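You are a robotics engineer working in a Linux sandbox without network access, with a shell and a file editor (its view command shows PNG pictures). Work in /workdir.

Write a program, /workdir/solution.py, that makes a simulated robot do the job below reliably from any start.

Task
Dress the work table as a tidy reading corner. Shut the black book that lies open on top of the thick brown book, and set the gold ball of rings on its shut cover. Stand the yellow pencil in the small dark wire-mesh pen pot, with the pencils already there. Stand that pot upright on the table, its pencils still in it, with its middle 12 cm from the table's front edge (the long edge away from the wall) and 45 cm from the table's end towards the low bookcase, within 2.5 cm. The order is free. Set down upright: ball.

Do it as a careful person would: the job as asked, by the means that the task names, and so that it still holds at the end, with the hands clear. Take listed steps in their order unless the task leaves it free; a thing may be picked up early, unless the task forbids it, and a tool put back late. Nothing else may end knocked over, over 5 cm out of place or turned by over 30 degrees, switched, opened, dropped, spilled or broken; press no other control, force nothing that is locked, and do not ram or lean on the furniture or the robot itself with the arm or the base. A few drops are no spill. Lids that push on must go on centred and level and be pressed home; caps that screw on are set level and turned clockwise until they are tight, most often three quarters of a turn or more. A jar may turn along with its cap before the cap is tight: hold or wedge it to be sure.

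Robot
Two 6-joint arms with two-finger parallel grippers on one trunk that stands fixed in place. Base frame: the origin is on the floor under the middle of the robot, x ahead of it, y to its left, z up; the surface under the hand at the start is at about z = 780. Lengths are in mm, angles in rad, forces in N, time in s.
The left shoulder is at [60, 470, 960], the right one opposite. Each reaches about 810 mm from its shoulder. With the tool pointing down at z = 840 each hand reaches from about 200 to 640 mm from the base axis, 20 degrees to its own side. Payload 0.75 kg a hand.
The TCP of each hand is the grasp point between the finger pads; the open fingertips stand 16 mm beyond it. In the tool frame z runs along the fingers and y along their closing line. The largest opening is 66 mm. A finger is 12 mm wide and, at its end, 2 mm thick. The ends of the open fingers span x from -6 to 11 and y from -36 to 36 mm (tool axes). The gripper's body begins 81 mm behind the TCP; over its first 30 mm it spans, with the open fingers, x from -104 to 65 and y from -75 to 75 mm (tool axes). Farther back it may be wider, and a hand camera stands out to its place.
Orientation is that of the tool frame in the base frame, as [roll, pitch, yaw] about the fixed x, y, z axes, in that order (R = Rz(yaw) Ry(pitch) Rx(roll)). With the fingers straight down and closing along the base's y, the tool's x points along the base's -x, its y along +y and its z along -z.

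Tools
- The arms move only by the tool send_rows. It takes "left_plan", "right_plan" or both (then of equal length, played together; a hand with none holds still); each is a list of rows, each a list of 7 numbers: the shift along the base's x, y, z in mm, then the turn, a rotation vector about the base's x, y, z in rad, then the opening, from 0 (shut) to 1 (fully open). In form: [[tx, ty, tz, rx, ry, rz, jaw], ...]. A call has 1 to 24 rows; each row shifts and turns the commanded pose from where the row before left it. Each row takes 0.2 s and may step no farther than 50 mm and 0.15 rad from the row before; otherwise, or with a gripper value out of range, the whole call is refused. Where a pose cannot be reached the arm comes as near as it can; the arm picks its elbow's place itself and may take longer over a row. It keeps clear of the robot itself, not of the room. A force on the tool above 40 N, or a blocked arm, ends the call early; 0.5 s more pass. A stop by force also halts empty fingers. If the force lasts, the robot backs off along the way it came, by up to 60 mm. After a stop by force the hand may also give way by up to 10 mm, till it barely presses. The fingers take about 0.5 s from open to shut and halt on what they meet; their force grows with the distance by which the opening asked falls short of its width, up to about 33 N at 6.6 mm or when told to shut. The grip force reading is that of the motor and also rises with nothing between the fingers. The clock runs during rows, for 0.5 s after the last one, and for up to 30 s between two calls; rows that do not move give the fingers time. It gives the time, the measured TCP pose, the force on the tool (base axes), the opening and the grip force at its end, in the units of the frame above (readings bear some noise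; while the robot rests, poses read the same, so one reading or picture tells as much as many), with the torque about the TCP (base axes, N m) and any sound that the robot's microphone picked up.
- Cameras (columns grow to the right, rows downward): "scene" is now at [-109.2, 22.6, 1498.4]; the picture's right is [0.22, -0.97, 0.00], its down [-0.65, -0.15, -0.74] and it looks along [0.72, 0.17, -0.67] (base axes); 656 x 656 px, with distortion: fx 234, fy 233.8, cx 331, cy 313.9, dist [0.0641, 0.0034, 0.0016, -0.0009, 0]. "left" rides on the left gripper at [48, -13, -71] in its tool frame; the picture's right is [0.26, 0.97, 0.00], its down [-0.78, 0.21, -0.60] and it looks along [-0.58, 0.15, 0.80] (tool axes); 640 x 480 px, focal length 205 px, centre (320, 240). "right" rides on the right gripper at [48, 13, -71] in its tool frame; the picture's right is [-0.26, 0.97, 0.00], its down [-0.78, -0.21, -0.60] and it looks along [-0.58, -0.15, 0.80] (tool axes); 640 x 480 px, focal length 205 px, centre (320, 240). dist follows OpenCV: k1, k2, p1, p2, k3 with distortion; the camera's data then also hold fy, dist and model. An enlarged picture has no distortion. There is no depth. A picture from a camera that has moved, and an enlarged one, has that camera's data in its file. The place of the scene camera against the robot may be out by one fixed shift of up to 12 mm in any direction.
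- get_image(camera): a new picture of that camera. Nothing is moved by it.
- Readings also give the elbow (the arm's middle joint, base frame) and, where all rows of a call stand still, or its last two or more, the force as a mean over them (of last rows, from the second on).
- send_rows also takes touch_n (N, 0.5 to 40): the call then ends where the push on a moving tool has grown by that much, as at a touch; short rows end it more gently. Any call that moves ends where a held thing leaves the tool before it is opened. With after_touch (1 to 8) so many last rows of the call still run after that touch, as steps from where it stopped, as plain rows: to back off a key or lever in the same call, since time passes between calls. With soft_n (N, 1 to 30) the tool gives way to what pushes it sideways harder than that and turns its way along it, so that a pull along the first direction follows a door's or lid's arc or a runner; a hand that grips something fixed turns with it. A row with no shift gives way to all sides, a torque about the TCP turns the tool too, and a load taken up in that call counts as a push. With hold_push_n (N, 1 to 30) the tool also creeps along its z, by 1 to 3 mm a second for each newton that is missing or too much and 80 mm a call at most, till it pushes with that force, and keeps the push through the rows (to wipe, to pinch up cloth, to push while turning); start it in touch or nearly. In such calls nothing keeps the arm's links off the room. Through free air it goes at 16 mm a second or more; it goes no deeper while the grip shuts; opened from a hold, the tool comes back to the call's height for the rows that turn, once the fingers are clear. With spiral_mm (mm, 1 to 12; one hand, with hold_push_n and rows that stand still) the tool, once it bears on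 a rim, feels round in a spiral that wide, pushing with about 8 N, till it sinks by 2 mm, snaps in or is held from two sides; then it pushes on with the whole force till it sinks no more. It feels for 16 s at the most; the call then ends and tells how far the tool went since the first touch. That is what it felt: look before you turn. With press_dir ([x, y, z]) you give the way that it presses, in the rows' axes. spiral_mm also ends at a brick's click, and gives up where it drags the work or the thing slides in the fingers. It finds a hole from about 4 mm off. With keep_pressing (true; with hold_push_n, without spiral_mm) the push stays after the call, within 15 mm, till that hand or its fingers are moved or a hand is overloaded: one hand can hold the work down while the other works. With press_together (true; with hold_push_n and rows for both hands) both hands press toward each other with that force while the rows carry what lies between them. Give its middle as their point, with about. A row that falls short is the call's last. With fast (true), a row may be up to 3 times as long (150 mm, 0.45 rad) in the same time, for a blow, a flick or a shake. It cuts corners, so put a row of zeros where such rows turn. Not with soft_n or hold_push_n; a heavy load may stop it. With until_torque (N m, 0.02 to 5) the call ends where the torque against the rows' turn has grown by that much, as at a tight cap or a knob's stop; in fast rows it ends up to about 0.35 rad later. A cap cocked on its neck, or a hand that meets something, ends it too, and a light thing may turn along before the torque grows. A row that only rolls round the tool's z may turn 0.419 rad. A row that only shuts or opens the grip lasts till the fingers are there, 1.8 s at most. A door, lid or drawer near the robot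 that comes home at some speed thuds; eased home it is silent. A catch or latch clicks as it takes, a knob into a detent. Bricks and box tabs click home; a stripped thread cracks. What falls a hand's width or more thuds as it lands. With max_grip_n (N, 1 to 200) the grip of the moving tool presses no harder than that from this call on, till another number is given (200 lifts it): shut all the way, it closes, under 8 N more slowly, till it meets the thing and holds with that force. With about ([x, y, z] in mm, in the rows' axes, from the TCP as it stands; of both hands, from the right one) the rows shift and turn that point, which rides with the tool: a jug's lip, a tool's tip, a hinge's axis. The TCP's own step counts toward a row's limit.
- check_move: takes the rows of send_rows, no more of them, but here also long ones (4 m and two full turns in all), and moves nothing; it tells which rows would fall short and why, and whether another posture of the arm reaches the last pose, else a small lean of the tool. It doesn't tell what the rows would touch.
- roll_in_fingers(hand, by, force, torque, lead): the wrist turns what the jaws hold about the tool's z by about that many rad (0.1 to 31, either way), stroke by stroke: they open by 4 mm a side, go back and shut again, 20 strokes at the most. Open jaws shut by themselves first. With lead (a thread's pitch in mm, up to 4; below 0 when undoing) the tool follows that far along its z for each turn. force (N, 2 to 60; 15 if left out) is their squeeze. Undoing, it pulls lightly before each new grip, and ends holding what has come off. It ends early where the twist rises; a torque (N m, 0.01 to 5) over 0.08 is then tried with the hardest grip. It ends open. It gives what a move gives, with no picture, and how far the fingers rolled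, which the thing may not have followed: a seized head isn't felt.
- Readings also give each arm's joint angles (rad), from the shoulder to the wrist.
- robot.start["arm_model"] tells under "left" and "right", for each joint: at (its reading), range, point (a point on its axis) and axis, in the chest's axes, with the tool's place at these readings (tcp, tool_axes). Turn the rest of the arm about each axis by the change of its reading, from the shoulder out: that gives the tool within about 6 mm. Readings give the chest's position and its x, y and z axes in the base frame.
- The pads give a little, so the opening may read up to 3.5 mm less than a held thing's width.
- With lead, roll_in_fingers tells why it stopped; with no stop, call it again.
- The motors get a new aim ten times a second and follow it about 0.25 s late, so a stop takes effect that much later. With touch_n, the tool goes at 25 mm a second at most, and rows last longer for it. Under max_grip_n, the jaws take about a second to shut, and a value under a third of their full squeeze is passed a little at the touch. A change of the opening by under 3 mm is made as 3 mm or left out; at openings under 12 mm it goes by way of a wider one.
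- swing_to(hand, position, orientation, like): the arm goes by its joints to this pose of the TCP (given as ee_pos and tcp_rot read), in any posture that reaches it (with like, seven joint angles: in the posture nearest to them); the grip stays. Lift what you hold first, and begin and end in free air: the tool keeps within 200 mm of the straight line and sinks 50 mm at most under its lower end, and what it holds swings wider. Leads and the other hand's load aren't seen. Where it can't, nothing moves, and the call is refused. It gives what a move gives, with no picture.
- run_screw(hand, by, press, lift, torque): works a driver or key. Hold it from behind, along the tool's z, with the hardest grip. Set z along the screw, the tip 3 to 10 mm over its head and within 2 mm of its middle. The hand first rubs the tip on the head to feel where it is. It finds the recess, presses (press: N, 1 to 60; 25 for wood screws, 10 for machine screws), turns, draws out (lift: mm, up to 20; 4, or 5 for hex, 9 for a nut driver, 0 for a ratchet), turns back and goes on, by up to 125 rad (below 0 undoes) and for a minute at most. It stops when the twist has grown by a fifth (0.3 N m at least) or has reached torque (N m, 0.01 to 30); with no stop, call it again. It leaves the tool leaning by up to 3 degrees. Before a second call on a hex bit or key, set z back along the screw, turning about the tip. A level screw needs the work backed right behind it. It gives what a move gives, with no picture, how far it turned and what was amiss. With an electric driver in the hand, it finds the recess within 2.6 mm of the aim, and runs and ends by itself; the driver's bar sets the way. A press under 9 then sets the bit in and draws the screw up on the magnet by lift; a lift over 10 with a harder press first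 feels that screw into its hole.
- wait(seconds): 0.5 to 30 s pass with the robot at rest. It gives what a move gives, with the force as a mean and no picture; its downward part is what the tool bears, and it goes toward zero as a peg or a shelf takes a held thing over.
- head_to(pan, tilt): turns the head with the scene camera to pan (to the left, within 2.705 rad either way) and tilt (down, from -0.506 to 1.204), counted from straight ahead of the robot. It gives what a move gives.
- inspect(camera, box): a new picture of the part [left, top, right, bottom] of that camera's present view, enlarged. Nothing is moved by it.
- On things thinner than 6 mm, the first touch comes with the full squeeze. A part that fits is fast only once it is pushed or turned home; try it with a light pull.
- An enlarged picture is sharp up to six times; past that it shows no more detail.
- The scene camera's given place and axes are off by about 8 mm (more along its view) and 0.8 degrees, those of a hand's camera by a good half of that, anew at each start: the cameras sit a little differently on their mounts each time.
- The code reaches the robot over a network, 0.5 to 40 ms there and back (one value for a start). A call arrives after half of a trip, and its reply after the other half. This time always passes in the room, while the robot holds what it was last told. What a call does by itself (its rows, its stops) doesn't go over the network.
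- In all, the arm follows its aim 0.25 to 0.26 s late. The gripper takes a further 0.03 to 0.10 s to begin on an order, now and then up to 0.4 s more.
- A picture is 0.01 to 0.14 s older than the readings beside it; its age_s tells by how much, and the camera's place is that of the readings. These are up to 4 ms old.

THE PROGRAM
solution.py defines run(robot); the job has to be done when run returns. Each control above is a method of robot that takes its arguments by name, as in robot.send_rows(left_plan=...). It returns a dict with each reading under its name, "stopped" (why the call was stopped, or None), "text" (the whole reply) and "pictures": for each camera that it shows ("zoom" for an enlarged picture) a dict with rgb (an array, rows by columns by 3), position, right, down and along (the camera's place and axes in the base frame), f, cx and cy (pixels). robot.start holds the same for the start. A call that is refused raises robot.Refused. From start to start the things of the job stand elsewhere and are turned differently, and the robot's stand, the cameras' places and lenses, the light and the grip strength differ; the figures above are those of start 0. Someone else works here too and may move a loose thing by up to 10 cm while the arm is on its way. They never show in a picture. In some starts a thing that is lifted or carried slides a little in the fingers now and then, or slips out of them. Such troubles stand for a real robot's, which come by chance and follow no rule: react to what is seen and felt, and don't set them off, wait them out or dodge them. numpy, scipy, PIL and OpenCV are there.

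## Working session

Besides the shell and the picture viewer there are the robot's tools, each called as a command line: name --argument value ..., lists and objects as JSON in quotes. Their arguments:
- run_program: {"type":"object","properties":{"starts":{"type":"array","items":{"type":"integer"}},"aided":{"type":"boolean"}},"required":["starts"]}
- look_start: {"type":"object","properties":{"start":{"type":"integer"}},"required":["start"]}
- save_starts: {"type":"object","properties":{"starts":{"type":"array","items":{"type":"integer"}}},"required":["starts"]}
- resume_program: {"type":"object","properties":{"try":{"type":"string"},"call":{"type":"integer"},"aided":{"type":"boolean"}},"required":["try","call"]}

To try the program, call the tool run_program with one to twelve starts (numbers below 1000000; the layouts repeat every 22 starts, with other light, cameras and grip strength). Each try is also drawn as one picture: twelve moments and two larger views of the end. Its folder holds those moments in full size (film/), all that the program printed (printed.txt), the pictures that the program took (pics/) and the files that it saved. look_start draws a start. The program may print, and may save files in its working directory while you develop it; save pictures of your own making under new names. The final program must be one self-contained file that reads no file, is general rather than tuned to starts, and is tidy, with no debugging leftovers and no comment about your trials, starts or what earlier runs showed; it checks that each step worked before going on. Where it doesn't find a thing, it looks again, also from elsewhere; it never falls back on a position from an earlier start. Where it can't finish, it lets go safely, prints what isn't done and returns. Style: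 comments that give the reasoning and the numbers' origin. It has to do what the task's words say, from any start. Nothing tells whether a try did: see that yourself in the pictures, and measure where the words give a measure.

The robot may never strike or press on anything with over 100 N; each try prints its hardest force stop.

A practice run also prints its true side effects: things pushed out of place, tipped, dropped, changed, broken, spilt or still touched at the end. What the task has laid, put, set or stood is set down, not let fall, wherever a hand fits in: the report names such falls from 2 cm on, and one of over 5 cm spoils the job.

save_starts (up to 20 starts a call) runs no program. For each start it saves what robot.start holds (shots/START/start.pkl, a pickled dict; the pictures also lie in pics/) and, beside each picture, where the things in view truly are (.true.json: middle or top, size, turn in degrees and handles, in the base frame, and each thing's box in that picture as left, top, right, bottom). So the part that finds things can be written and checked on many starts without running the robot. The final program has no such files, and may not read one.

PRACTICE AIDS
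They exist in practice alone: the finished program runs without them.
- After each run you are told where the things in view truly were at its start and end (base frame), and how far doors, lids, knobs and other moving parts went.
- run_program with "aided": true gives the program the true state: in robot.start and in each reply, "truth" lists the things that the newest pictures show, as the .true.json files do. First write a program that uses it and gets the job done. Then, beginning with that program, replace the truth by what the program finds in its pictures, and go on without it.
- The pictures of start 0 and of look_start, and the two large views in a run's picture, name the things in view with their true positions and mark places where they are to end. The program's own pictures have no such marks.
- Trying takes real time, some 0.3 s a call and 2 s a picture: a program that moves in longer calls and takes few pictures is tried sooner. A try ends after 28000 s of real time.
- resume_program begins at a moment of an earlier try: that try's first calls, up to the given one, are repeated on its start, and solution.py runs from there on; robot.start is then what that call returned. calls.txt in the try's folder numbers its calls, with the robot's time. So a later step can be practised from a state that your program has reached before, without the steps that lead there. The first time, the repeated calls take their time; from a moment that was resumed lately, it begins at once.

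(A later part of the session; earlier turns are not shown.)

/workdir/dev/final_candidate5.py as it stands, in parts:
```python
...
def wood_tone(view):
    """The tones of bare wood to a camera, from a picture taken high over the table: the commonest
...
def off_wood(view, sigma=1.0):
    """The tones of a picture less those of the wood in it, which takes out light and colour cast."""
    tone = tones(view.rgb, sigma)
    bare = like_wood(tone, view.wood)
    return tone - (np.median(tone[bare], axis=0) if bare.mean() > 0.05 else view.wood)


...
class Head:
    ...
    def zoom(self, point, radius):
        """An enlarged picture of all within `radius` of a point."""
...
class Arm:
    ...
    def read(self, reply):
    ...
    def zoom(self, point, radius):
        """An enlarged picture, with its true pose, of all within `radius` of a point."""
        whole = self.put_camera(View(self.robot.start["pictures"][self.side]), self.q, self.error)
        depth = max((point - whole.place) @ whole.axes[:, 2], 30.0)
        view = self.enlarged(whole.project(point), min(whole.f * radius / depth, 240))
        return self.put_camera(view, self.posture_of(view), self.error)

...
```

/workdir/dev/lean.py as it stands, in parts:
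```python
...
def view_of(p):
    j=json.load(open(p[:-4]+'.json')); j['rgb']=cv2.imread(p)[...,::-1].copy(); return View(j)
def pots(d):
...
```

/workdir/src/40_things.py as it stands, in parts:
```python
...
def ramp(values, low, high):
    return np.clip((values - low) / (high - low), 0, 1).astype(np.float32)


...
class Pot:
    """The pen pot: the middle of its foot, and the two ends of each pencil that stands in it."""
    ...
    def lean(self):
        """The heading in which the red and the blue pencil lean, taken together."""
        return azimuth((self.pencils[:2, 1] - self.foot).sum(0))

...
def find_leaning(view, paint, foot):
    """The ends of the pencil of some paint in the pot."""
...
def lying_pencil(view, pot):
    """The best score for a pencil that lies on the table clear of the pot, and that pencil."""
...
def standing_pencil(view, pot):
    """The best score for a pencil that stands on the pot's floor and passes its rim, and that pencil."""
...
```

View /workdir/pics/a.png

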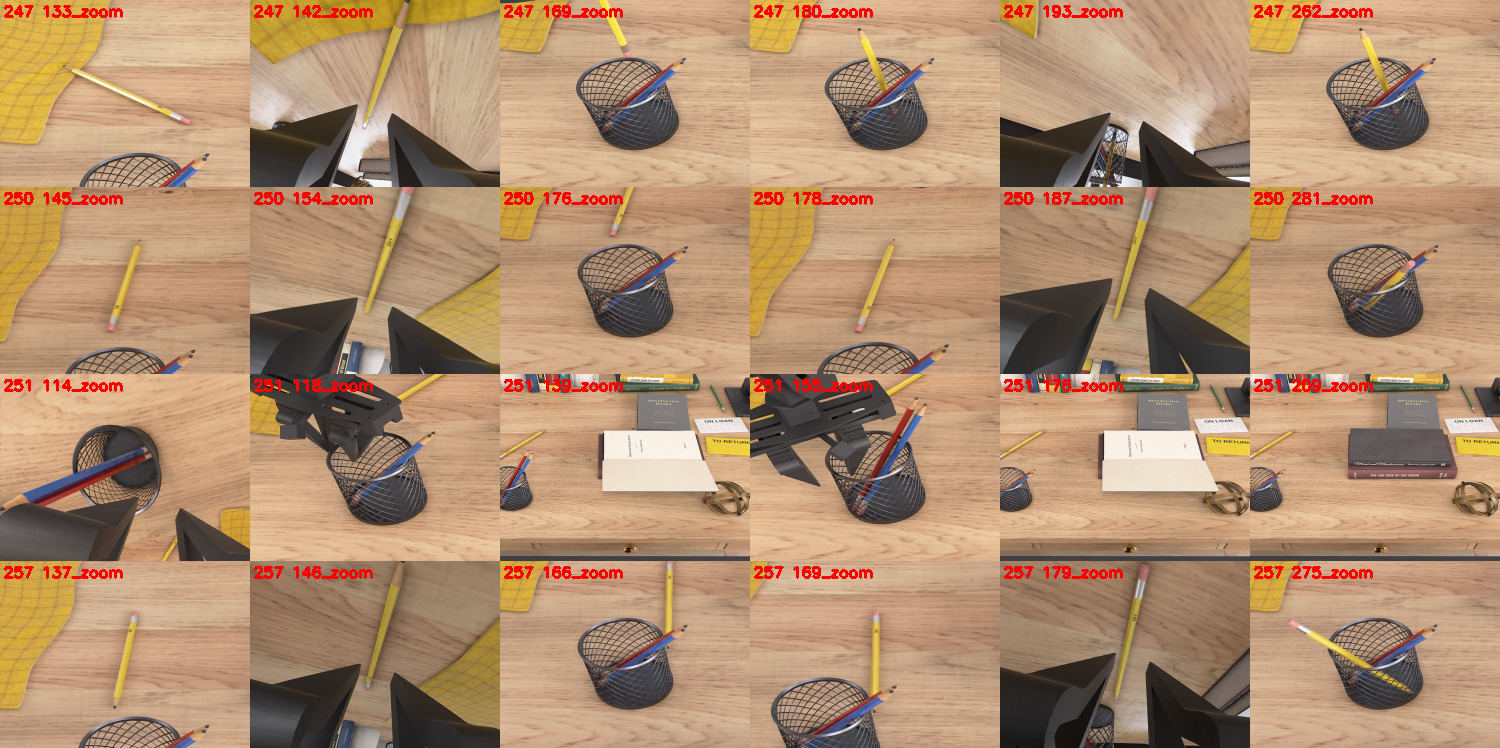

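```bash
cd /workdir && sed -n '/^def lying_pencil/,/^def refit_pencil/p' src/40_things.py | tail -52; cat > dev/r15.py <<'E'
exec(open('/workdir/dev/lean.py').read().split("if __name__")[0])
d='049_start247'
wood=wood_tone(view_of(sorted(glob.glob(f'/workdir/runs/{d}/pics/*zoom.png'))[0]))
for n,v,foot in pots(d):
    if int(n)<170: continue
    tone=off_wood(v); paints = ramp(tone[..., 0], 0.3, 0.7), ramp(-tone[..., 1], 0.45, 0.7)
    pot=Pot(foot,np.array([find_leaning(v,p,foot) for p in paints]))
    for k in (1,2,3):
        p=f'/workdir/runs/{d}/pics/{int(n)+k:03d}_zoom.png'
        if os.path.exists(p):
            w=view_of(p)
            if w.place[2]<1400: continue
            w.wood=wood; a=lying_pencil(w,pot); b=standing_pencil(w,pot)
            print(n,int(n)+k,'lying %.2f'%a[0],a[1] and a[1].middle,'standing %.2f'%b[0],b[1].middle-foot)
E
python dev/r15.py
```

```text
def lying_pencil(view, pot):
    """The best score for a pencil that lies on the table clear of the pot, and that pencil."""
    height, score = TABLE_Z + Pencil.RADIUS, pencil_score(view)
    paint = on_map(view, pencil_cues(view)[0], height)
    narrow = (cv2.morphologyEx(paint, cv2.MORPH_TOPHAT, disc(7)) > 0.55).astype(np.uint8)
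    lines = cv2.HoughLinesP(narrow, 1, np.pi / 180, 45, minLineLength=50, maxLineGap=4)
    if lines is None:
        return 0.0, None

    def placed(x):
        return x * [1, 1, 0] + height * UP, heading(x[..., 2])

    def possible(x):
        middles, directions = placed(x)
        along = np.clip(((pot.foot - middles) * directions).sum(1, keepdims=True), -Pencil.HALF, Pencil.HALF)
        return score(middles, directions) * (norm(middles + along * directions - pot.foot) > Pot.RADIUS - 6)

    ends = map_points(lines.reshape(-1, 2, 2)[:200, :, ::-1], height)
    tried = np.array([[*((a + b) / 2 + slide * unit(b - a))[:2], azimuth(sign * (b - a))]
                      for a, b in ends for sign in (-1, 1) for slide in range(-48, 49, 4)])
    x, value = climb(possible, tried[possible(tried).argmax()], [3, 3, 0.04])
    return value, Pencil(*placed(x))


def standing_pencil(view, pot):
    """The best score for a pencil that stands on the pot's floor and passes its rim, and that pencil."""
    spots = lattice(*[np.arange(-33, 34, 6.0)] * 2, [0])
    spots = spots[norm(spots) < 36]
    low, high = spots[lattice(*[np.arange(len(spots))] * 2).T]
    ups = unit(high - low + (Pot.HEIGHT - 6) * UP)
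    middles, directions = np.tile(pot.foot + low + 6 * UP + Pencil.HALF * ups, (2, 1)), np.concatenate([ups, -ups])
    values = pencil_score(view)(middles, directions)
    return values.max(), Pencil(middles[values.argmax()], directions[values.argmax()])


def find_pencil(views, zoom, pot):
    """In full view it scores 0.6 or more. Other things score up to 0.3 as a lying pencil and 0.2
    as a standing one, which the pot's mesh and its other pencils hide in part."""
    value, pencil = standing_pencil(zoom(pot.foot + 70 * UP, 120), pot)
    if value > 0.5:
        return pencil  # seen against the table, it might also pass for one that lies behind the pot
    found = [(value + 0.1, pencil)]
    value, pencil = max((lying_pencil(view, pot) for view in views), key=lambda one: one[0])
    if value > 0.33:
        found.append(lying_pencil(zoom(pencil.middle, 125), pot))
    value, pencil = max(found, key=lambda one: one[0])
    if value < 0.4:
        raise Failed("the yellow pencil is not in view")
    return pencil


def refit_pencil(view, pencil, pivot, axis, ranges):
180 182 lying 0.58 [458.6 254.1 784. ] standing 0.59 [20.6 -3.  91.8]
180 183 lying 0.59 [457.4 253.6 784. ] standing 0.59 [20.6 -3.  91.8]
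182 183 lying 0.59 [457.4 253.6 784. ] standing 0.59 [20.6 -3.  91.8]
205 206 lying 0.58 [459.5 254.5 784. ] standing 0.59 [20.6 -3.  91.8]
205 207 lying 0.59 [457.4 253.6 784. ] standing 0.59 [20.6 -3.  91.8]
205 208 lying 0.00 None standing 0.00 [-33.  -9.  92.]
206 207 lying 0.59 [457.4 253.6 784. ] standing 0.59 [20.6 -3.  91.8]
206 208 lying 0.00 None standing 0.00 [-33.  -9.  92.]
260 262 lying 0.58 [457.7 254.  784. ] standing 0.59 [20.6 -3.  91.8]
260 263 lying 0.59 [457.3 253.5 784. ] standing 0.59 [20.6 -3.  91.8]
262 263 lying 0.59 [457.3 253.5 784. ] standing 0.59 [20.6 -3.  91.8]
262 264 lying 0.00 None standing 0.00 [-33.  -9.  92.]
```

```bash
cd /workdir && cmp solution.py dev/final_candidate5.py && grep -n -i -E "start [0-9]|trial|earlier run|debug|open\(|pickle|truth" solution.py; awk 'length>120' solution.py | wc -l
```

```text
0
```

run_program --starts '[258,259,260,261,262,263]'

```text
start 258: the program ran to its end; ended at 349 s after 226 calls; force stops 0; side effects: none; picture: runs/051_start258/film.png
truly, at the start (base frame, mm): pencil middle [597.0, 190.0, 785.0], turned 71.0 degrees; pen pot middle [580.0, 50.0, 829.0], turned -90.0 degrees; cover of marsh and meadowsweet middle [400.0, -152.0, 859.0], turned to 163.3 degrees (shut 0.0, open 185.0); ring ball ornament middle [332.0, -92.0, 828.0], turned -65.0 degrees; book middle [529.0, -151.0, 825.0], turned -90.0 degrees; work table top top [666.0, -100.0, 780.0], turned -90.0 degrees; inner swivel ring middle [332.0, -92.0, 828.0], turned to -0.0 degrees (shut 0.0, open 360.0); outer swivel ring middle [332.0, -92.0, 828.0], turned to -0.0 degrees (shut 0.0, open 360.0); middle swivel ring middle [332.0, -92.0, 828.0], turned to -0.0 degrees (shut 0.0, open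 360.0); pages of marsh and meadowsweet middle [527.0, -151.0, 833.0], turned to -0.0 degrees (shut 0.0, open 180.0); cover of the far side of the moor middle [524.0, -150.0, 819.0], turned to -0.0 degrees (shut 0.0, open 185.0); pages of the far side of the moor middle [518.0, -150.0, 809.0], turned to -0.0 degrees (shut 0.0, open 180.0); book middle [520.0, -150.0, 790.0], turned -90.0 degrees; pencil middle [570.0, 34.0, 857.0], turned -91.0 degrees; pencil middle [583.0, 33.0, 856.0], turned -99.0 degrees; loan card middle [580.0, -360.0, 781.0], turned -96.0 degrees
truly, at the end (base frame, mm): pencil middle [356.0, 164.0, 859.0], turned 78.0 degrees; pen pot middle [369.0, 146.0, 829.0], turned -88.0 degrees; cover of marsh and meadowsweet middle [535.0, -146.0, 837.0], turned to -0.0 degrees (shut 0.0, open 185.0); ring ball ornament middle [530.0, -146.0, 887.0], turned -134.0 degrees; book middle [532.0, -146.0, 825.0], turned -91.0 degrees; work table top top [666.0, -100.0, 780.0], turned -90.0 degrees; spray bottle trigger middle [592.0, -760.0, 1005.0], turned to -0.0 degrees (shut 0.0, open 20.0); sponge middle [570.0, -575.0, 796.0]; spray bottle middle [580.0, -725.0, 915.0], turned 110.0 degrees
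truly, parts that move: cover of marsh and meadowsweet turns from 0 (shut) to 185 (open) degrees: 163.3 at the start, -0 to 163.3 on the way, -0 at the end; inner swivel ring turns from 0 (shut) to 360 (open) degrees: -0 at the start, -0 to -0 on the way, -0 at the end; outer swivel ring turns from 0 (shut) to 360 (open) degrees: -0 at the start, -0 to -0 on the way, -0 at the end; middle swivel ring turns from 0 (shut) to 360 (open) degrees: -0 at the start, -0 to -0 on the way, -0 at the end; pages of marsh and meadowsweet turns from 0 (shut) to 180 (open) degrees: -0 at the start, -0 to -0 on the way, -0 at the end; cover of the far side of the moor turns from 0 (shut) to 185 (open) degrees: -0 at the start, -0 to -0 on the way, -0 at the end; pages of the far side of the moor turns from 0 (shut) to 180 (open) degrees: -0 at the start, -0 to -0 on the way, -0 at the end; spray bottle trigger turns from 0 (shut) to 20 (open) degrees: -0 at the start, -0 to -0 on the way, -0 at the end
The reading corner is dressed.

start 259: the program ran to its end; ended at 541 s after 286 calls; force stops 0; side effects: none; picture: runs/051_start259/film.png
truly, at the start (base frame, mm): pencil middle [541.0, 243.0, 784.0], turned -68.0 degrees; pen pot middle [530.0, 100.0, 829.0], turned -90.0 degrees; cover of marsh and meadowsweet middle [349.0, -101.0, 858.0], turned to 164.1 degrees (shut 0.0, open 185.0); ring ball ornament middle [272.0, -195.0, 828.0], turned 15.0 degrees; book middle [479.0, -101.0, 825.0], turned -90.0 degrees; work table top top [616.0, -50.0, 780.0], turned -90.0 degrees; inner swivel ring middle [272.0, -195.0, 828.0], turned to -0.0 degrees (shut 0.0, open 360.0); middle swivel ring middle [272.0, -195.0, 828.0], turned to -0.0 degrees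 (shut 0.0, open 360.0); outer swivel ring middle [272.0, -195.0, 828.0], turned to -0.0 degrees (shut 0.0, open 360.0); pencil middle [520.0, 84.0, 857.0], turned -91.0 degrees; pencil middle [533.0, 83.0, 856.0], turned -99.0 degrees; pages of marsh and meadowsweet middle [477.0, -101.0, 833.0], turned to -0.0 degrees (shut 0.0, open 180.0); cover of the far side of the moor middle [474.0, -100.0, 819.0], turned to -0.0 degrees (shut 0.0, open 185.0); pages of the far side of the moor middle [468.0, -100.0, 809.0], turned to -0.0 degrees (shut 0.0, open 180.0); book middle [470.0, -100.0, 790.0], turned -90.0 degrees
truly, at the end (base frame, mm): pencil middle [332.0, 173.0, 863.0], turned 49.0 degrees; pen pot middle [321.0, 196.0, 829.0], turned -89.0 degrees; cover of marsh and meadowsweet middle [487.0, -94.0, 837.0], turned to -0.0 degrees (shut 0.0, open 185.0); ring ball ornament middle [479.0, -94.0, 887.0], turned 62.0 degrees; book middle [483.0, -94.0, 825.0], turned -91.0 degrees; work table top top [616.0, -50.0, 780.0], turned -90.0 degrees; spray bottle trigger middle [543.0, -709.0, 1005.0], turned to -0.0 degrees (shut 0.0, open 20.0); spray bottle middle [530.0, -675.0, 915.0], turned 110.0 degrees; sponge middle [520.0, -525.0, 796.0]; pencil middle [310.0, 180.0, 857.0], turned -92.0 degrees; pencil middle [323.0, 180.0, 856.0], turned -99.0 degrees; rubber stamp middle [605.0, -415.0, 819.0], turned -78.0 degrees; loan card middle [530.0, -310.0, 781.0], turned -96.0 degrees; embosser lever middle [715.0, -415.0, 916.0], turned to -0.0 degrees (shut 0.0, open 34.0)
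truly, parts that move: cover of marsh and meadowsweet turns from 0 (shut) to 185 (open) degrees: 164.1 at the start, -0 to 164.1 on the way, -0 at the end; inner swivel ring turns from 0 (shut) to 360 (open) degrees: -0 at the start, -0 to -0 on the way, -0 at the end; middle swivel ring turns from 0 (shut) to 360 (open) degrees: -0 at the start, -0 to -0 on the way, 0 at the end; outer swivel ring turns from 0 (shut) to 360 (open) degrees: -0 at the start, -0 to -0 on the way, -0 at the end; pages of marsh and meadowsweet turns from 0 (shut) to 180 (open) degrees: -0 at the start, -0 to -0 on the way, -0 at the end; cover of the far side of the moor turns from 0 (shut) to 185 (open) degrees: -0 at the start, -0 to -0 on the way, -0 at the end; pages of the far side of the moor turns from 0 (shut) to 180 (open) degrees: -0 at the start, -0 to -0 on the way, -0 at the end; embosser lever turns from 0 (shut) to 34 (open) degrees: -0 at the start, -0 to -0 on the way, -0 at the end
Trying to set the ball on the book: the ball's rings can't be made out.
The reading corner is dressed.

start 260: the program ran to its end; ended at 314 s after 218 calls; force stops 0; side effects: none; picture: runs/051_start260/film.png
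truly, at the start (base frame, mm): pencil middle [539.0, 138.0, 784.0], turned -173.0 degrees; pen pot middle [530.0, 0.0, 829.0], turned -90.0 degrees; cover of marsh and meadowsweet middle [350.0, -201.0, 862.0], turned to 161.3 degrees (shut 0.0, open 185.0); ring ball ornament middle [294.0, -226.0, 828.0], turned 83.0 degrees; book middle [479.0, -201.0, 825.0], turned -90.0 degrees; work table top top [616.0, -150.0, 780.0], turned -90.0 degrees; pages of marsh and meadowsweet middle [477.0, -201.0, 833.0], turned to -0.0 degrees (shut 0.0, open 180.0); cover of the far side of the moor middle [474.0, -200.0, 819.0], turned to -0.0 degrees (shut 0.0, open 185.0); inner swivel ring middle [294.0, -226.0, 828.0], turned to -0.0 degrees (shut 0.0, open 360.0); outer swivel ring middle [294.0, -226.0, 828.0], turned to -0.0 degrees (shut 0.0, open 360.0); middle swivel ring middle [294.0, -226.0, 828.0], turned to -0.0 degrees (shut 0.0, open 360.0); pages of the far side of the moor middle [468.0, -200.0, 809.0], turned to -0.0 degrees (shut 0.0, open 180.0); loan card middle [530.0, -410.0, 781.0], turned -96.0 degrees; book middle [470.0, -200.0, 790.0], turned -90.0 degrees; rubber stamp middle [605.0, -515.0, 819.0], turned -78.0 degrees; loan card middle [635.0, -400.0, 781.0], turned -86.0 degrees
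truly, at the end (base frame, mm): pencil middle [320.0, 111.0, 857.0], turned 95.0 degrees; pen pot middle [332.0, 96.0, 829.0], turned -88.0 degrees; cover of marsh and meadowsweet middle [483.0, -198.0, 837.0], turned to -0.0 degrees (shut 0.0, open 185.0); ring ball ornament middle [481.0, -199.0, 887.0], turned 82.0 degrees; book middle [480.0, -198.0, 825.0], turned -91.0 degrees; work table top top [616.0, -150.0, 780.0], turned -90.0 degrees; sponge middle [520.0, -625.0, 796.0]; loan card middle [530.0, -410.0, 781.0], turned -96.0 degrees; inner swivel ring middle [481.0, -199.0, 887.0], turned to -0.0 degrees (shut 0.0, open 360.0); middle swivel ring middle [481.0, -199.0, 887.0], turned to -0.0 degrees (shut 0.0, open 360.0); outer swivel ring middle [481.0, -199.0, 887.0], turned to -0.0 degrees (shut 0.0, open 360.0); spray bottle middle [530.0, -775.0, 915.0], turned 110.0 degrees; rubber stamp middle [605.0, -515.0, 819.0], turned -78.0 degrees
truly, parts that move: cover of marsh and meadowsweet turns from 0 (shut) to 185 (open) degrees: 161.3 at the start, -0 to 161.3 on the way, -0 at the end; pages of marsh and meadowsweet turns from 0 (shut) to 180 (open) degrees: -0 at the start, -0 to -0 on the way, -0 at the end; cover of the far side of the moor turns from 0 (shut) to 185 (open) degrees: -0 at the start, -0 to -0 on the way, -0 at the end; inner swivel ring turns from 0 (shut) to 360 (open) degrees: -0 at the start, -0 to -0 on the way, -0 at the end; outer swivel ring turns from 0 (shut) to 360 (open) degrees: -0 at the start, -0 to -0 on the way, -0 at the end; middle swivel ring turns from 0 (shut) to 360 (open) degrees: -0 at the start, -0 to -0 on the way, -0 at the end; pages of the far side of the moor turns from 0 (shut) to 180 (open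) degrees: -0 at the start, -0 to -0 on the way, -0 at the end; lamp shade turns from 0 (shut) to 55 (open) degrees: -0 at the start, -0 to -0 on the way, -0 at the end
The reading corner is dressed.

start 261: the program ran to its end; ended at 369 s after 244 calls; force stops 0; side effects: none; picture: runs/051_start261/film.png
truly, at the start (base frame, mm): pencil middle [605.0, 223.0, 784.0], turned 22.0 degrees; pen pot middle [580.0, 100.0, 829.0], turned -90.0 degrees; cover of marsh and meadowsweet middle [397.0, -100.0, 834.0], turned to 185.0 degrees (shut 0.0, open 185.0); ring ball ornament middle [355.0, -290.0, 813.0], turned -54.0 degrees; book middle [530.0, -101.0, 825.0], turned -90.0 degrees; work table top top [666.0, -50.0, 780.0], turned -90.0 degrees; inner swivel ring middle [355.0, -290.0, 813.0], turned to -2.6 degrees (shut 0.0, open 360.0); outer swivel ring middle [355.0, -290.0, 813.0], turned to -24.5 degrees (shut 0.0, open 360.0); middle swivel ring middle [355.0, -290.0, 813.0], turned to -56.2 degrees (shut 0.0, open 360.0); pages of marsh and meadowsweet middle [528.0, -101.0, 833.0], turned to -0.0 degrees (shut 0.0, open 180.0); cover of the far side of the moor middle [524.0, -100.0, 819.0], turned to -0.0 degrees (shut 0.0, open 185.0); pencil middle [570.0, 84.0, 857.0], turned -91.0 degrees
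truly, at the end (base frame, mm): pencil middle [369.0, 185.0, 861.0], turned 31.0 degrees; pen pot middle [369.0, 195.0, 829.0], turned -91.0 degrees; cover of marsh and meadowsweet middle [538.0, -110.0, 837.0], turned to -0.0 degrees (shut 0.0, open 185.0); ring ball ornament middle [535.0, -109.0, 887.0], turned -146.0 degrees; book middle [534.0, -110.0, 825.0], turned -88.0 degrees; work table top top [666.0, -50.0, 780.0], turned -90.0 degrees; spray bottle trigger middle [592.0, -710.0, 1005.0], turned to -0.0 degrees (shut 0.0, open 20.0); spray bottle middle [580.0, -675.0, 915.0], turned 110.0 degrees; pencil middle [356.0, 180.0, 857.0], turned -96.0 degrees; pencil middle [367.0, 179.0, 856.0], turned -101.0 degrees; sponge middle [570.0, -525.0, 796.0]
truly, parts that move: cover of marsh and meadowsweet turns from 0 (shut) to 185 (open) degrees: 185 at the start, -0 to 185 on the way, -0 at the end; inner swivel ring turns from 0 (shut) to 360 (open) degrees: -2.6 at the start, -2.6 to -2.5 on the way, -2.5 at the end; outer swivel ring turns from 0 (shut) to 360 (open) degrees: -24.5 at the start, -28.4 to -24.5 on the way, -28.4 at the end; middle swivel ring turns from 0 (shut) to 360 (open) degrees: -56.2 at the start, -60.2 to -56.2 on the way, -60.2 at the end; pages of marsh and meadowsweet turns from 0 (shut) to 180 (open) degrees: -0 at the start, -0 to -0 on the way, -0 at the end; cover of the far side of the moor turns from 0 (shut) to 185 (open) degrees: -0 at the start, -0 to -0 on the way, -0 at the end; spray bottle trigger turns from 0 (shut) to 20 (open) degrees: -0 at the start, -0 to -0 on the way, -0 at the end; embosser lever turns from 0 (shut) to 34 (open) degrees: -0 at the start, -0 to -0 on the way, -0 at the end
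The reading corner is dressed.

start 262: the program ran to its end; ended at 311 s after 213 calls; force stops 0; side effects: none; picture: runs/051_start262/film.png
truly, at the start (base frame, mm): pencil middle [548.0, 180.0, 784.0], turned -90.0 degrees; pen pot middle [530.0, 50.0, 829.0], turned -90.0 degrees; cover of marsh and meadowsweet middle [353.0, -152.0, 867.0], turned to 156.3 degrees (shut 0.0, open 185.0); ring ball ornament middle [317.0, -206.0, 829.0], turned 17.0 degrees; book middle [479.0, -151.0, 825.0], turned -90.0 degrees; work table top top [616.0, -100.0, 780.0], turned -90.0 degrees; outer swivel ring middle [317.0, -206.0, 829.0], turned to -0.0 degrees (shut 0.0, open 360.0); inner swivel ring middle [317.0, -206.0, 829.0], turned to -0.0 degrees (shut 0.0, open 360.0); middle swivel ring middle [317.0, -206.0, 829.0], turned to -0.0 degrees (shut 0.0, open 360.0); pages of marsh and meadowsweet middle [477.0, -151.0, 833.0], turned to -0.0 degrees (shut 0.0, open 180.0); cover of the far side of the moor middle [474.0, -150.0, 819.0], turned to -0.0 degrees (shut 0.0, open 185.0); pages of the far side of the moor middle [468.0, -150.0, 809.0], turned to -0.0 degrees (shut 0.0, open 180.0); book middle [470.0, -150.0, 790.0], turned -90.0 degrees; pencil middle [520.0, 34.0, 857.0], turned -91.0 degrees; pencil middle [533.0, 33.0, 856.0], turned -99.0 degrees
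truly, at the end (base frame, mm): pencil middle [304.0, 136.0, 860.0], turned 55.0 degrees; pen pot middle [323.0, 148.0, 829.0], turned -96.0 degrees; cover of marsh and meadowsweet middle [482.0, -151.0, 837.0], turned to -0.0 degrees (shut 0.0, open 185.0); ring ball ornament middle [478.0, -151.0, 887.0], turned 40.0 degrees; book middle [479.0, -151.0, 825.0], turned -90.0 degrees; work table top top [616.0, -100.0, 780.0], turned -90.0 degrees; spray bottle trigger middle [542.0, -760.0, 1005.0], turned to -0.0 degrees (shut 0.0, open 20.0); spray bottle middle [530.0, -725.0, 915.0], turned 110.0 degrees; sponge middle [520.0, -575.0, 796.0]; rubber stamp middle [605.0, -465.0, 819.0], turned -78.0 degrees; loan card middle [530.0, -360.0, 781.0], turned -96.0 degrees; pencil middle [320.0, 132.0, 856.0], turned -100.0 degrees; pencil middle [328.0, 131.0, 856.0], turned -100.0 degrees
truly, parts that move: cover of marsh and meadowsweet turns from 0 (shut) to 185 (open) degrees: 156.3 at the start, -0 to 156.3 on the way, -0 at the end; outer swivel ring turns from 0 (shut) to 360 (open) degrees: -0 at the start, -0 to -0 on the way, 0 at the end; inner swivel ring turns from 0 (shut) to 360 (open) degrees: -0 at the start, -0 to -0 on the way, 0 at the end; middle swivel ring turns from 0 (shut) to 360 (open) degrees: -0 at the start, -0 to -0 on the way, 0 at the end; pages of marsh and meadowsweet turns from 0 (shut) to 180 (open) degrees: -0 at the start, -0 to -0 on the way, -0 at the end; cover of the far side of the moor turns from 0 (shut) to 185 (open) degrees: -0 at the start, -0 to -0 on the way, -0 at the end; pages of the far side of the moor turns from 0 (shut) to 180 (open) degrees: -0 at the start, -0 to -0 on the way, -0 at the end; spray bottle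 trigger turns from 0 (shut) to 20 (open) degrees: -0 at the start, -0 to -0 on the way, -0 at the end
The reading corner is dressed.

start 263: the program ran to its end; ended at 330 s after 220 calls; force stops 0; side effects: none; picture: runs/051_start263/film.png
truly, at the start (base frame, mm): pencil middle [548.0, 180.0, 784.0], turned -90.0 degrees; pen pot middle [530.0, 50.0, 829.0], turned -90.0 degrees; cover of marsh and meadowsweet middle [347.0, -152.0, 848.0], turned to 173.5 degrees (shut 0.0, open 185.0); ring ball ornament middle [243.0, -282.0, 829.0], turned 68.0 degrees; book middle [480.0, -151.0, 825.0], turned -90.0 degrees; work table top top [616.0, -100.0, 780.0], turned -90.0 degrees; outer swivel ring middle [243.0, -282.0, 829.0], turned to -0.0 degrees (shut 0.0, open 360.0); middle swivel ring middle [243.0, -282.0, 829.0], turned to -0.0 degrees (shut 0.0, open 360.0); inner swivel ring middle [243.0, -282.0, 829.0], turned to -0.0 degrees (shut 0.0, open 360.0); pages of marsh and meadowsweet middle [478.0, -151.0, 833.0], turned to -0.0 degrees (shut 0.0, open 180.0); cover of the far side of the moor middle [474.0, -150.0, 819.0], turned to -0.0 degrees (shut 0.0, open 185.0); pages of the far side of the moor middle [468.0, -150.0, 809.0], turned to -0.0 degrees (shut 0.0, open 180.0); pencil middle [520.0, 34.0, 857.0], turned -91.0 degrees; book middle [470.0, -150.0, 790.0], turned -90.0 degrees; pencil middle [533.0, 33.0, 856.0], turned -99.0 degrees; loan card middle [530.0, -360.0, 781.0], turned -96.0 degrees
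truly, at the end (base frame, mm): pencil middle [304.0, 135.0, 857.0], turned 85.0 degrees; pen pot middle [319.0, 148.0, 829.0], turned -93.0 degrees; cover of marsh and meadowsweet middle [483.0, -144.0, 837.0], turned to -0.0 degrees (shut 0.0, open 185.0); ring ball ornament middle [480.0, -144.0, 887.0], turned 68.0 degrees; book middle [480.0, -144.0, 825.0], turned -92.0 degrees; work table top top [616.0, -100.0, 780.0], turned -90.0 degrees; spray bottle middle [530.0, -725.0, 915.0], turned 110.0 degrees; sponge middle [520.0, -575.0, 796.0]; pencil middle [312.0, 133.0, 856.0], turned -96.0 degrees; pencil middle [322.0, 131.0, 856.0], turned -101.0 degrees
truly, parts that move: cover of marsh and meadowsweet turns from 0 (shut) to 185 (open) degrees: 173.5 at the start, -0 to 173.5 on the way, -0 at the end; outer swivel ring turns from 0 (shut) to 360 (open) degrees: -0 at the start, -0 to -0 on the way, 0 at the end; middle swivel ring turns from 0 (shut) to 360 (open) degrees: -0 at the start, -0 to -0 on the way, 0 at the end; inner swivel ring turns from 0 (shut) to 360 (open) degrees: -0 at the start, -0 to -0 on the way, 0 at the end; pages of marsh and meadowsweet turns from 0 (shut) to 180 (open) degrees: -0 at the start, -0 to -0 on the way, -0 at the end; cover of the far side of the moor turns from 0 (shut) to 185 (open) degrees: -0 at the start, -0 to -0 on the way, -0 at the end; pages of the far side of the moor turns from 0 (shut) to 180 (open) degrees: -0 at the start, -0 to -0 on the way, -0 at the end; lamp shade turns from 0 (shut) to 55 (open) degrees: -0 at the start, -0 to -0 on the way, -0 at the end
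The reading corner is dressed.
```

```bash
cd /workdir && cmp solution.py dev/final_candidate5.py && echo same && python3 -m py_compile solution.py && wc -l solution.py && grep -nE "open\(|pickle|truth|imwrite|imread|np\.save|np\.load" solution.py; d=$(find . -type d -name "051_start259" | head -1); echo $d; ls $d $d/pics; cat $d/printed.txt
```

```text
same
2076 solution.py
./runs/051_start259
./runs/051_start259:
calls.txt
film
film.png
pics
printed.txt
solution.py

./runs/051_start259/pics:
000_left.json
000_left.png
000_right.json
000_right.png
000_scene.json
000_scene.png
003_scene.json
003_scene.png
010_zoom.json
010_zoom.png
011_zoom.json
011_zoom.png
012_zoom.json
012_zoom.png
016_zoom.json
016_zoom.png
018_zoom.json
018_zoom.png
023_left.json
023_left.png
028_left.json
028_left.png
032_zoom.json
032_zoom.png
034_zoom.json
034_zoom.png
039_right.json
039_right.png
044_right.json
044_right.png
045_zoom.json
045_zoom.png
048_left.json
048_left.png
050_right.json
050_right.png
052_left.json
052_left.png
053_zoom.json
053_zoom.png
055_zoom.json
055_zoom.png
056_zoom.json
056_zoom.png
057_zoom.json
057_zoom.png
058_zoom.json
058_zoom.png
059_zoom.json
059_zoom.png
060_zoom.json
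060_zoom.png
068_left.json
068_left.png
071_left.json
071_left.png
072_zoom.json
072_zoom.png
077_zoom.json
077_zoom.png
086_left.json
086_left.png
100_zoom.json
100_zoom.png
101_zoom.json
101_zoom.png
102_zoom.json
102_zoom.png
103_zoom.json
103_zoom.png
104_zoom.json
104_zoom.png
106_zoom.json
106_zoom.png
107_zoom.json
107_zoom.png
112_right.json
112_right.png
115_right.json
115_right.png
119_zoom.json
119_zoom.png
126_right.json
126_right.png
135_zoom.json
135_zoom.png
136_zoom.json
136_zoom.png
137_zoom.json
137_zoom.png
138_zoom.json
138_zoom.png
139_zoom.json
139_zoom.png
140_zoom.json
140_zoom.png
141_zoom.json
141_zoom.png
146_left.json
146_left.png
149_left.json
149_left.png
150_zoom.json
150_zoom.png
168_left.json
168_left.png
169_zoom.json
169_zoom.png
172_left.json
172_left.png
175_zoom.json
175_zoom.png
182_zoom.json
182_zoom.png
183_zoom.json
183_zoom.png
184_zoom.json
184_zoom.png
185_zoom.json
185_zoom.png
186_zoom.json
186_zoom.png
188_zoom.json
188_zoom.png
192_left.json
192_left.png
193_zoom.json
193_zoom.png
197_zoom.json
197_zoom.png
201_right.json
201_right.png
202_zoom.json
202_zoom.png
207_right.json
207_right.png
210_right.json
210_right.png
211_zoom.json
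211_zoom.png
214_zoom.json
214_zoom.png
226_right.json
226_right.png
231_right.json
231_right.png
232_zoom.json
232_zoom.png
235_right.json
235_right.png
236_zoom.json
236_zoom.png
251_zoom.json
251_zoom.png
252_zoom.json
252_zoom.png
253_zoom.json
253_zoom.png
254_zoom.json
254_zoom.png
255_zoom.json
255_zoom.png
256_zoom.json
256_zoom.png
261_left.json
261_left.png
262_zoom.json
262_zoom.png
265_zoom.json
265_zoom.png
269_right.json
269_right.png
270_zoom.json
270_zoom.png
274_right.json
274_right.png
275_zoom.json
275_zoom.png
279_right.json
279_right.png
280_zoom.json
280_zoom.png
281_zoom.json
281_zoom.png
286_right.json
286_right.png
287_zoom.json
287_zoom.png
290_right.json
290_right.png
291_zoom.json
291_zoom.png
295_right.json
295_right.png
296_zoom.json
296_zoom.png
302_zoom.json
302_zoom.png
303_zoom.json
303_zoom.png
304_zoom.json
304_zoom.png
305_zoom.json
305_zoom.png
306_zoom.json
306_zoom.png
307_zoom.json
307_zoom.png
311_left.json
311_left.png
312_zoom.json
312_zoom.png
315_zoom.json
315_zoom.png
320_right.json
320_right.png
321_zoom.json
321_zoom.png
324_right.json
324_right.png
325_zoom.json
325_zoom.png
Trying to set the ball on the book: the ball's rings can't be made out.
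The reading corner is dressed.
```

View /workdir/runs/051_start259/film.png

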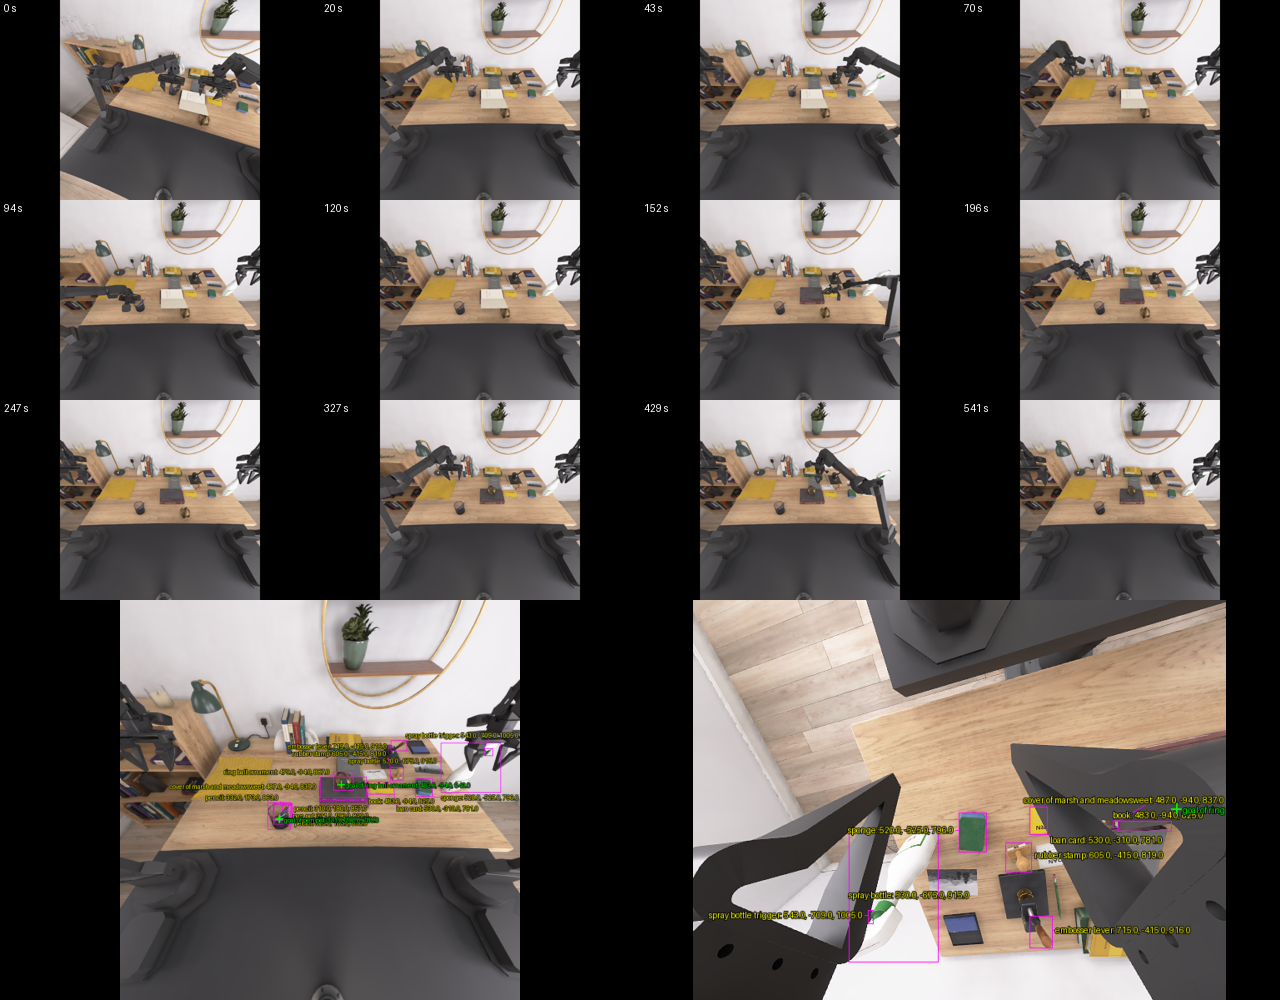

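```bash
cd /workdir && sed -n 255,330p runs/051_start259/calls.txt | cut -c1-170; grep -n "can't be made out" solution.py; cmp solution.py runs/051_start259/solution.py && echo same_as_run
```

```text
255 450.8 s inspect
256 473.9 s send_rows
257 475.1 s send_rows
258 475.9 s send_rows
259 480.4 s send_rows
260 480.4 s inspect
261 480.5 s inspect
262 480.6 s inspect
263 481.3 s inspect
264 482.1 s inspect
265 482.3 s inspect
266 486.7 s send_rows
267 487.8 s send_rows
268 488.8 s send_rows
269 488.8 s get_image
270 489.7 s inspect
271 490.8 s send_rows
272 494.6 s send_rows
273 494.6 s inspect
274 495.8 s send_rows
275 500.4 s send_rows
276 501.3 s send_rows
277 501.3 s get_image
278 502.2 s inspect
279 515.6 s send_rows
280 516.5 s send_rows
281 516.6 s get_image
282 517.5 s inspect
283 533.7 s send_rows
284 534.9 s send_rows
285 535.6 s send_rows
286 540.6 s send_rows
806:            raise Failed(f"the {self.side} hand's fingers can't be made out")
950:        raise Failed("the open book's outline can't be made out")
1867:        raise Failed("the ball's rings can't be made out")
same_as_run
```

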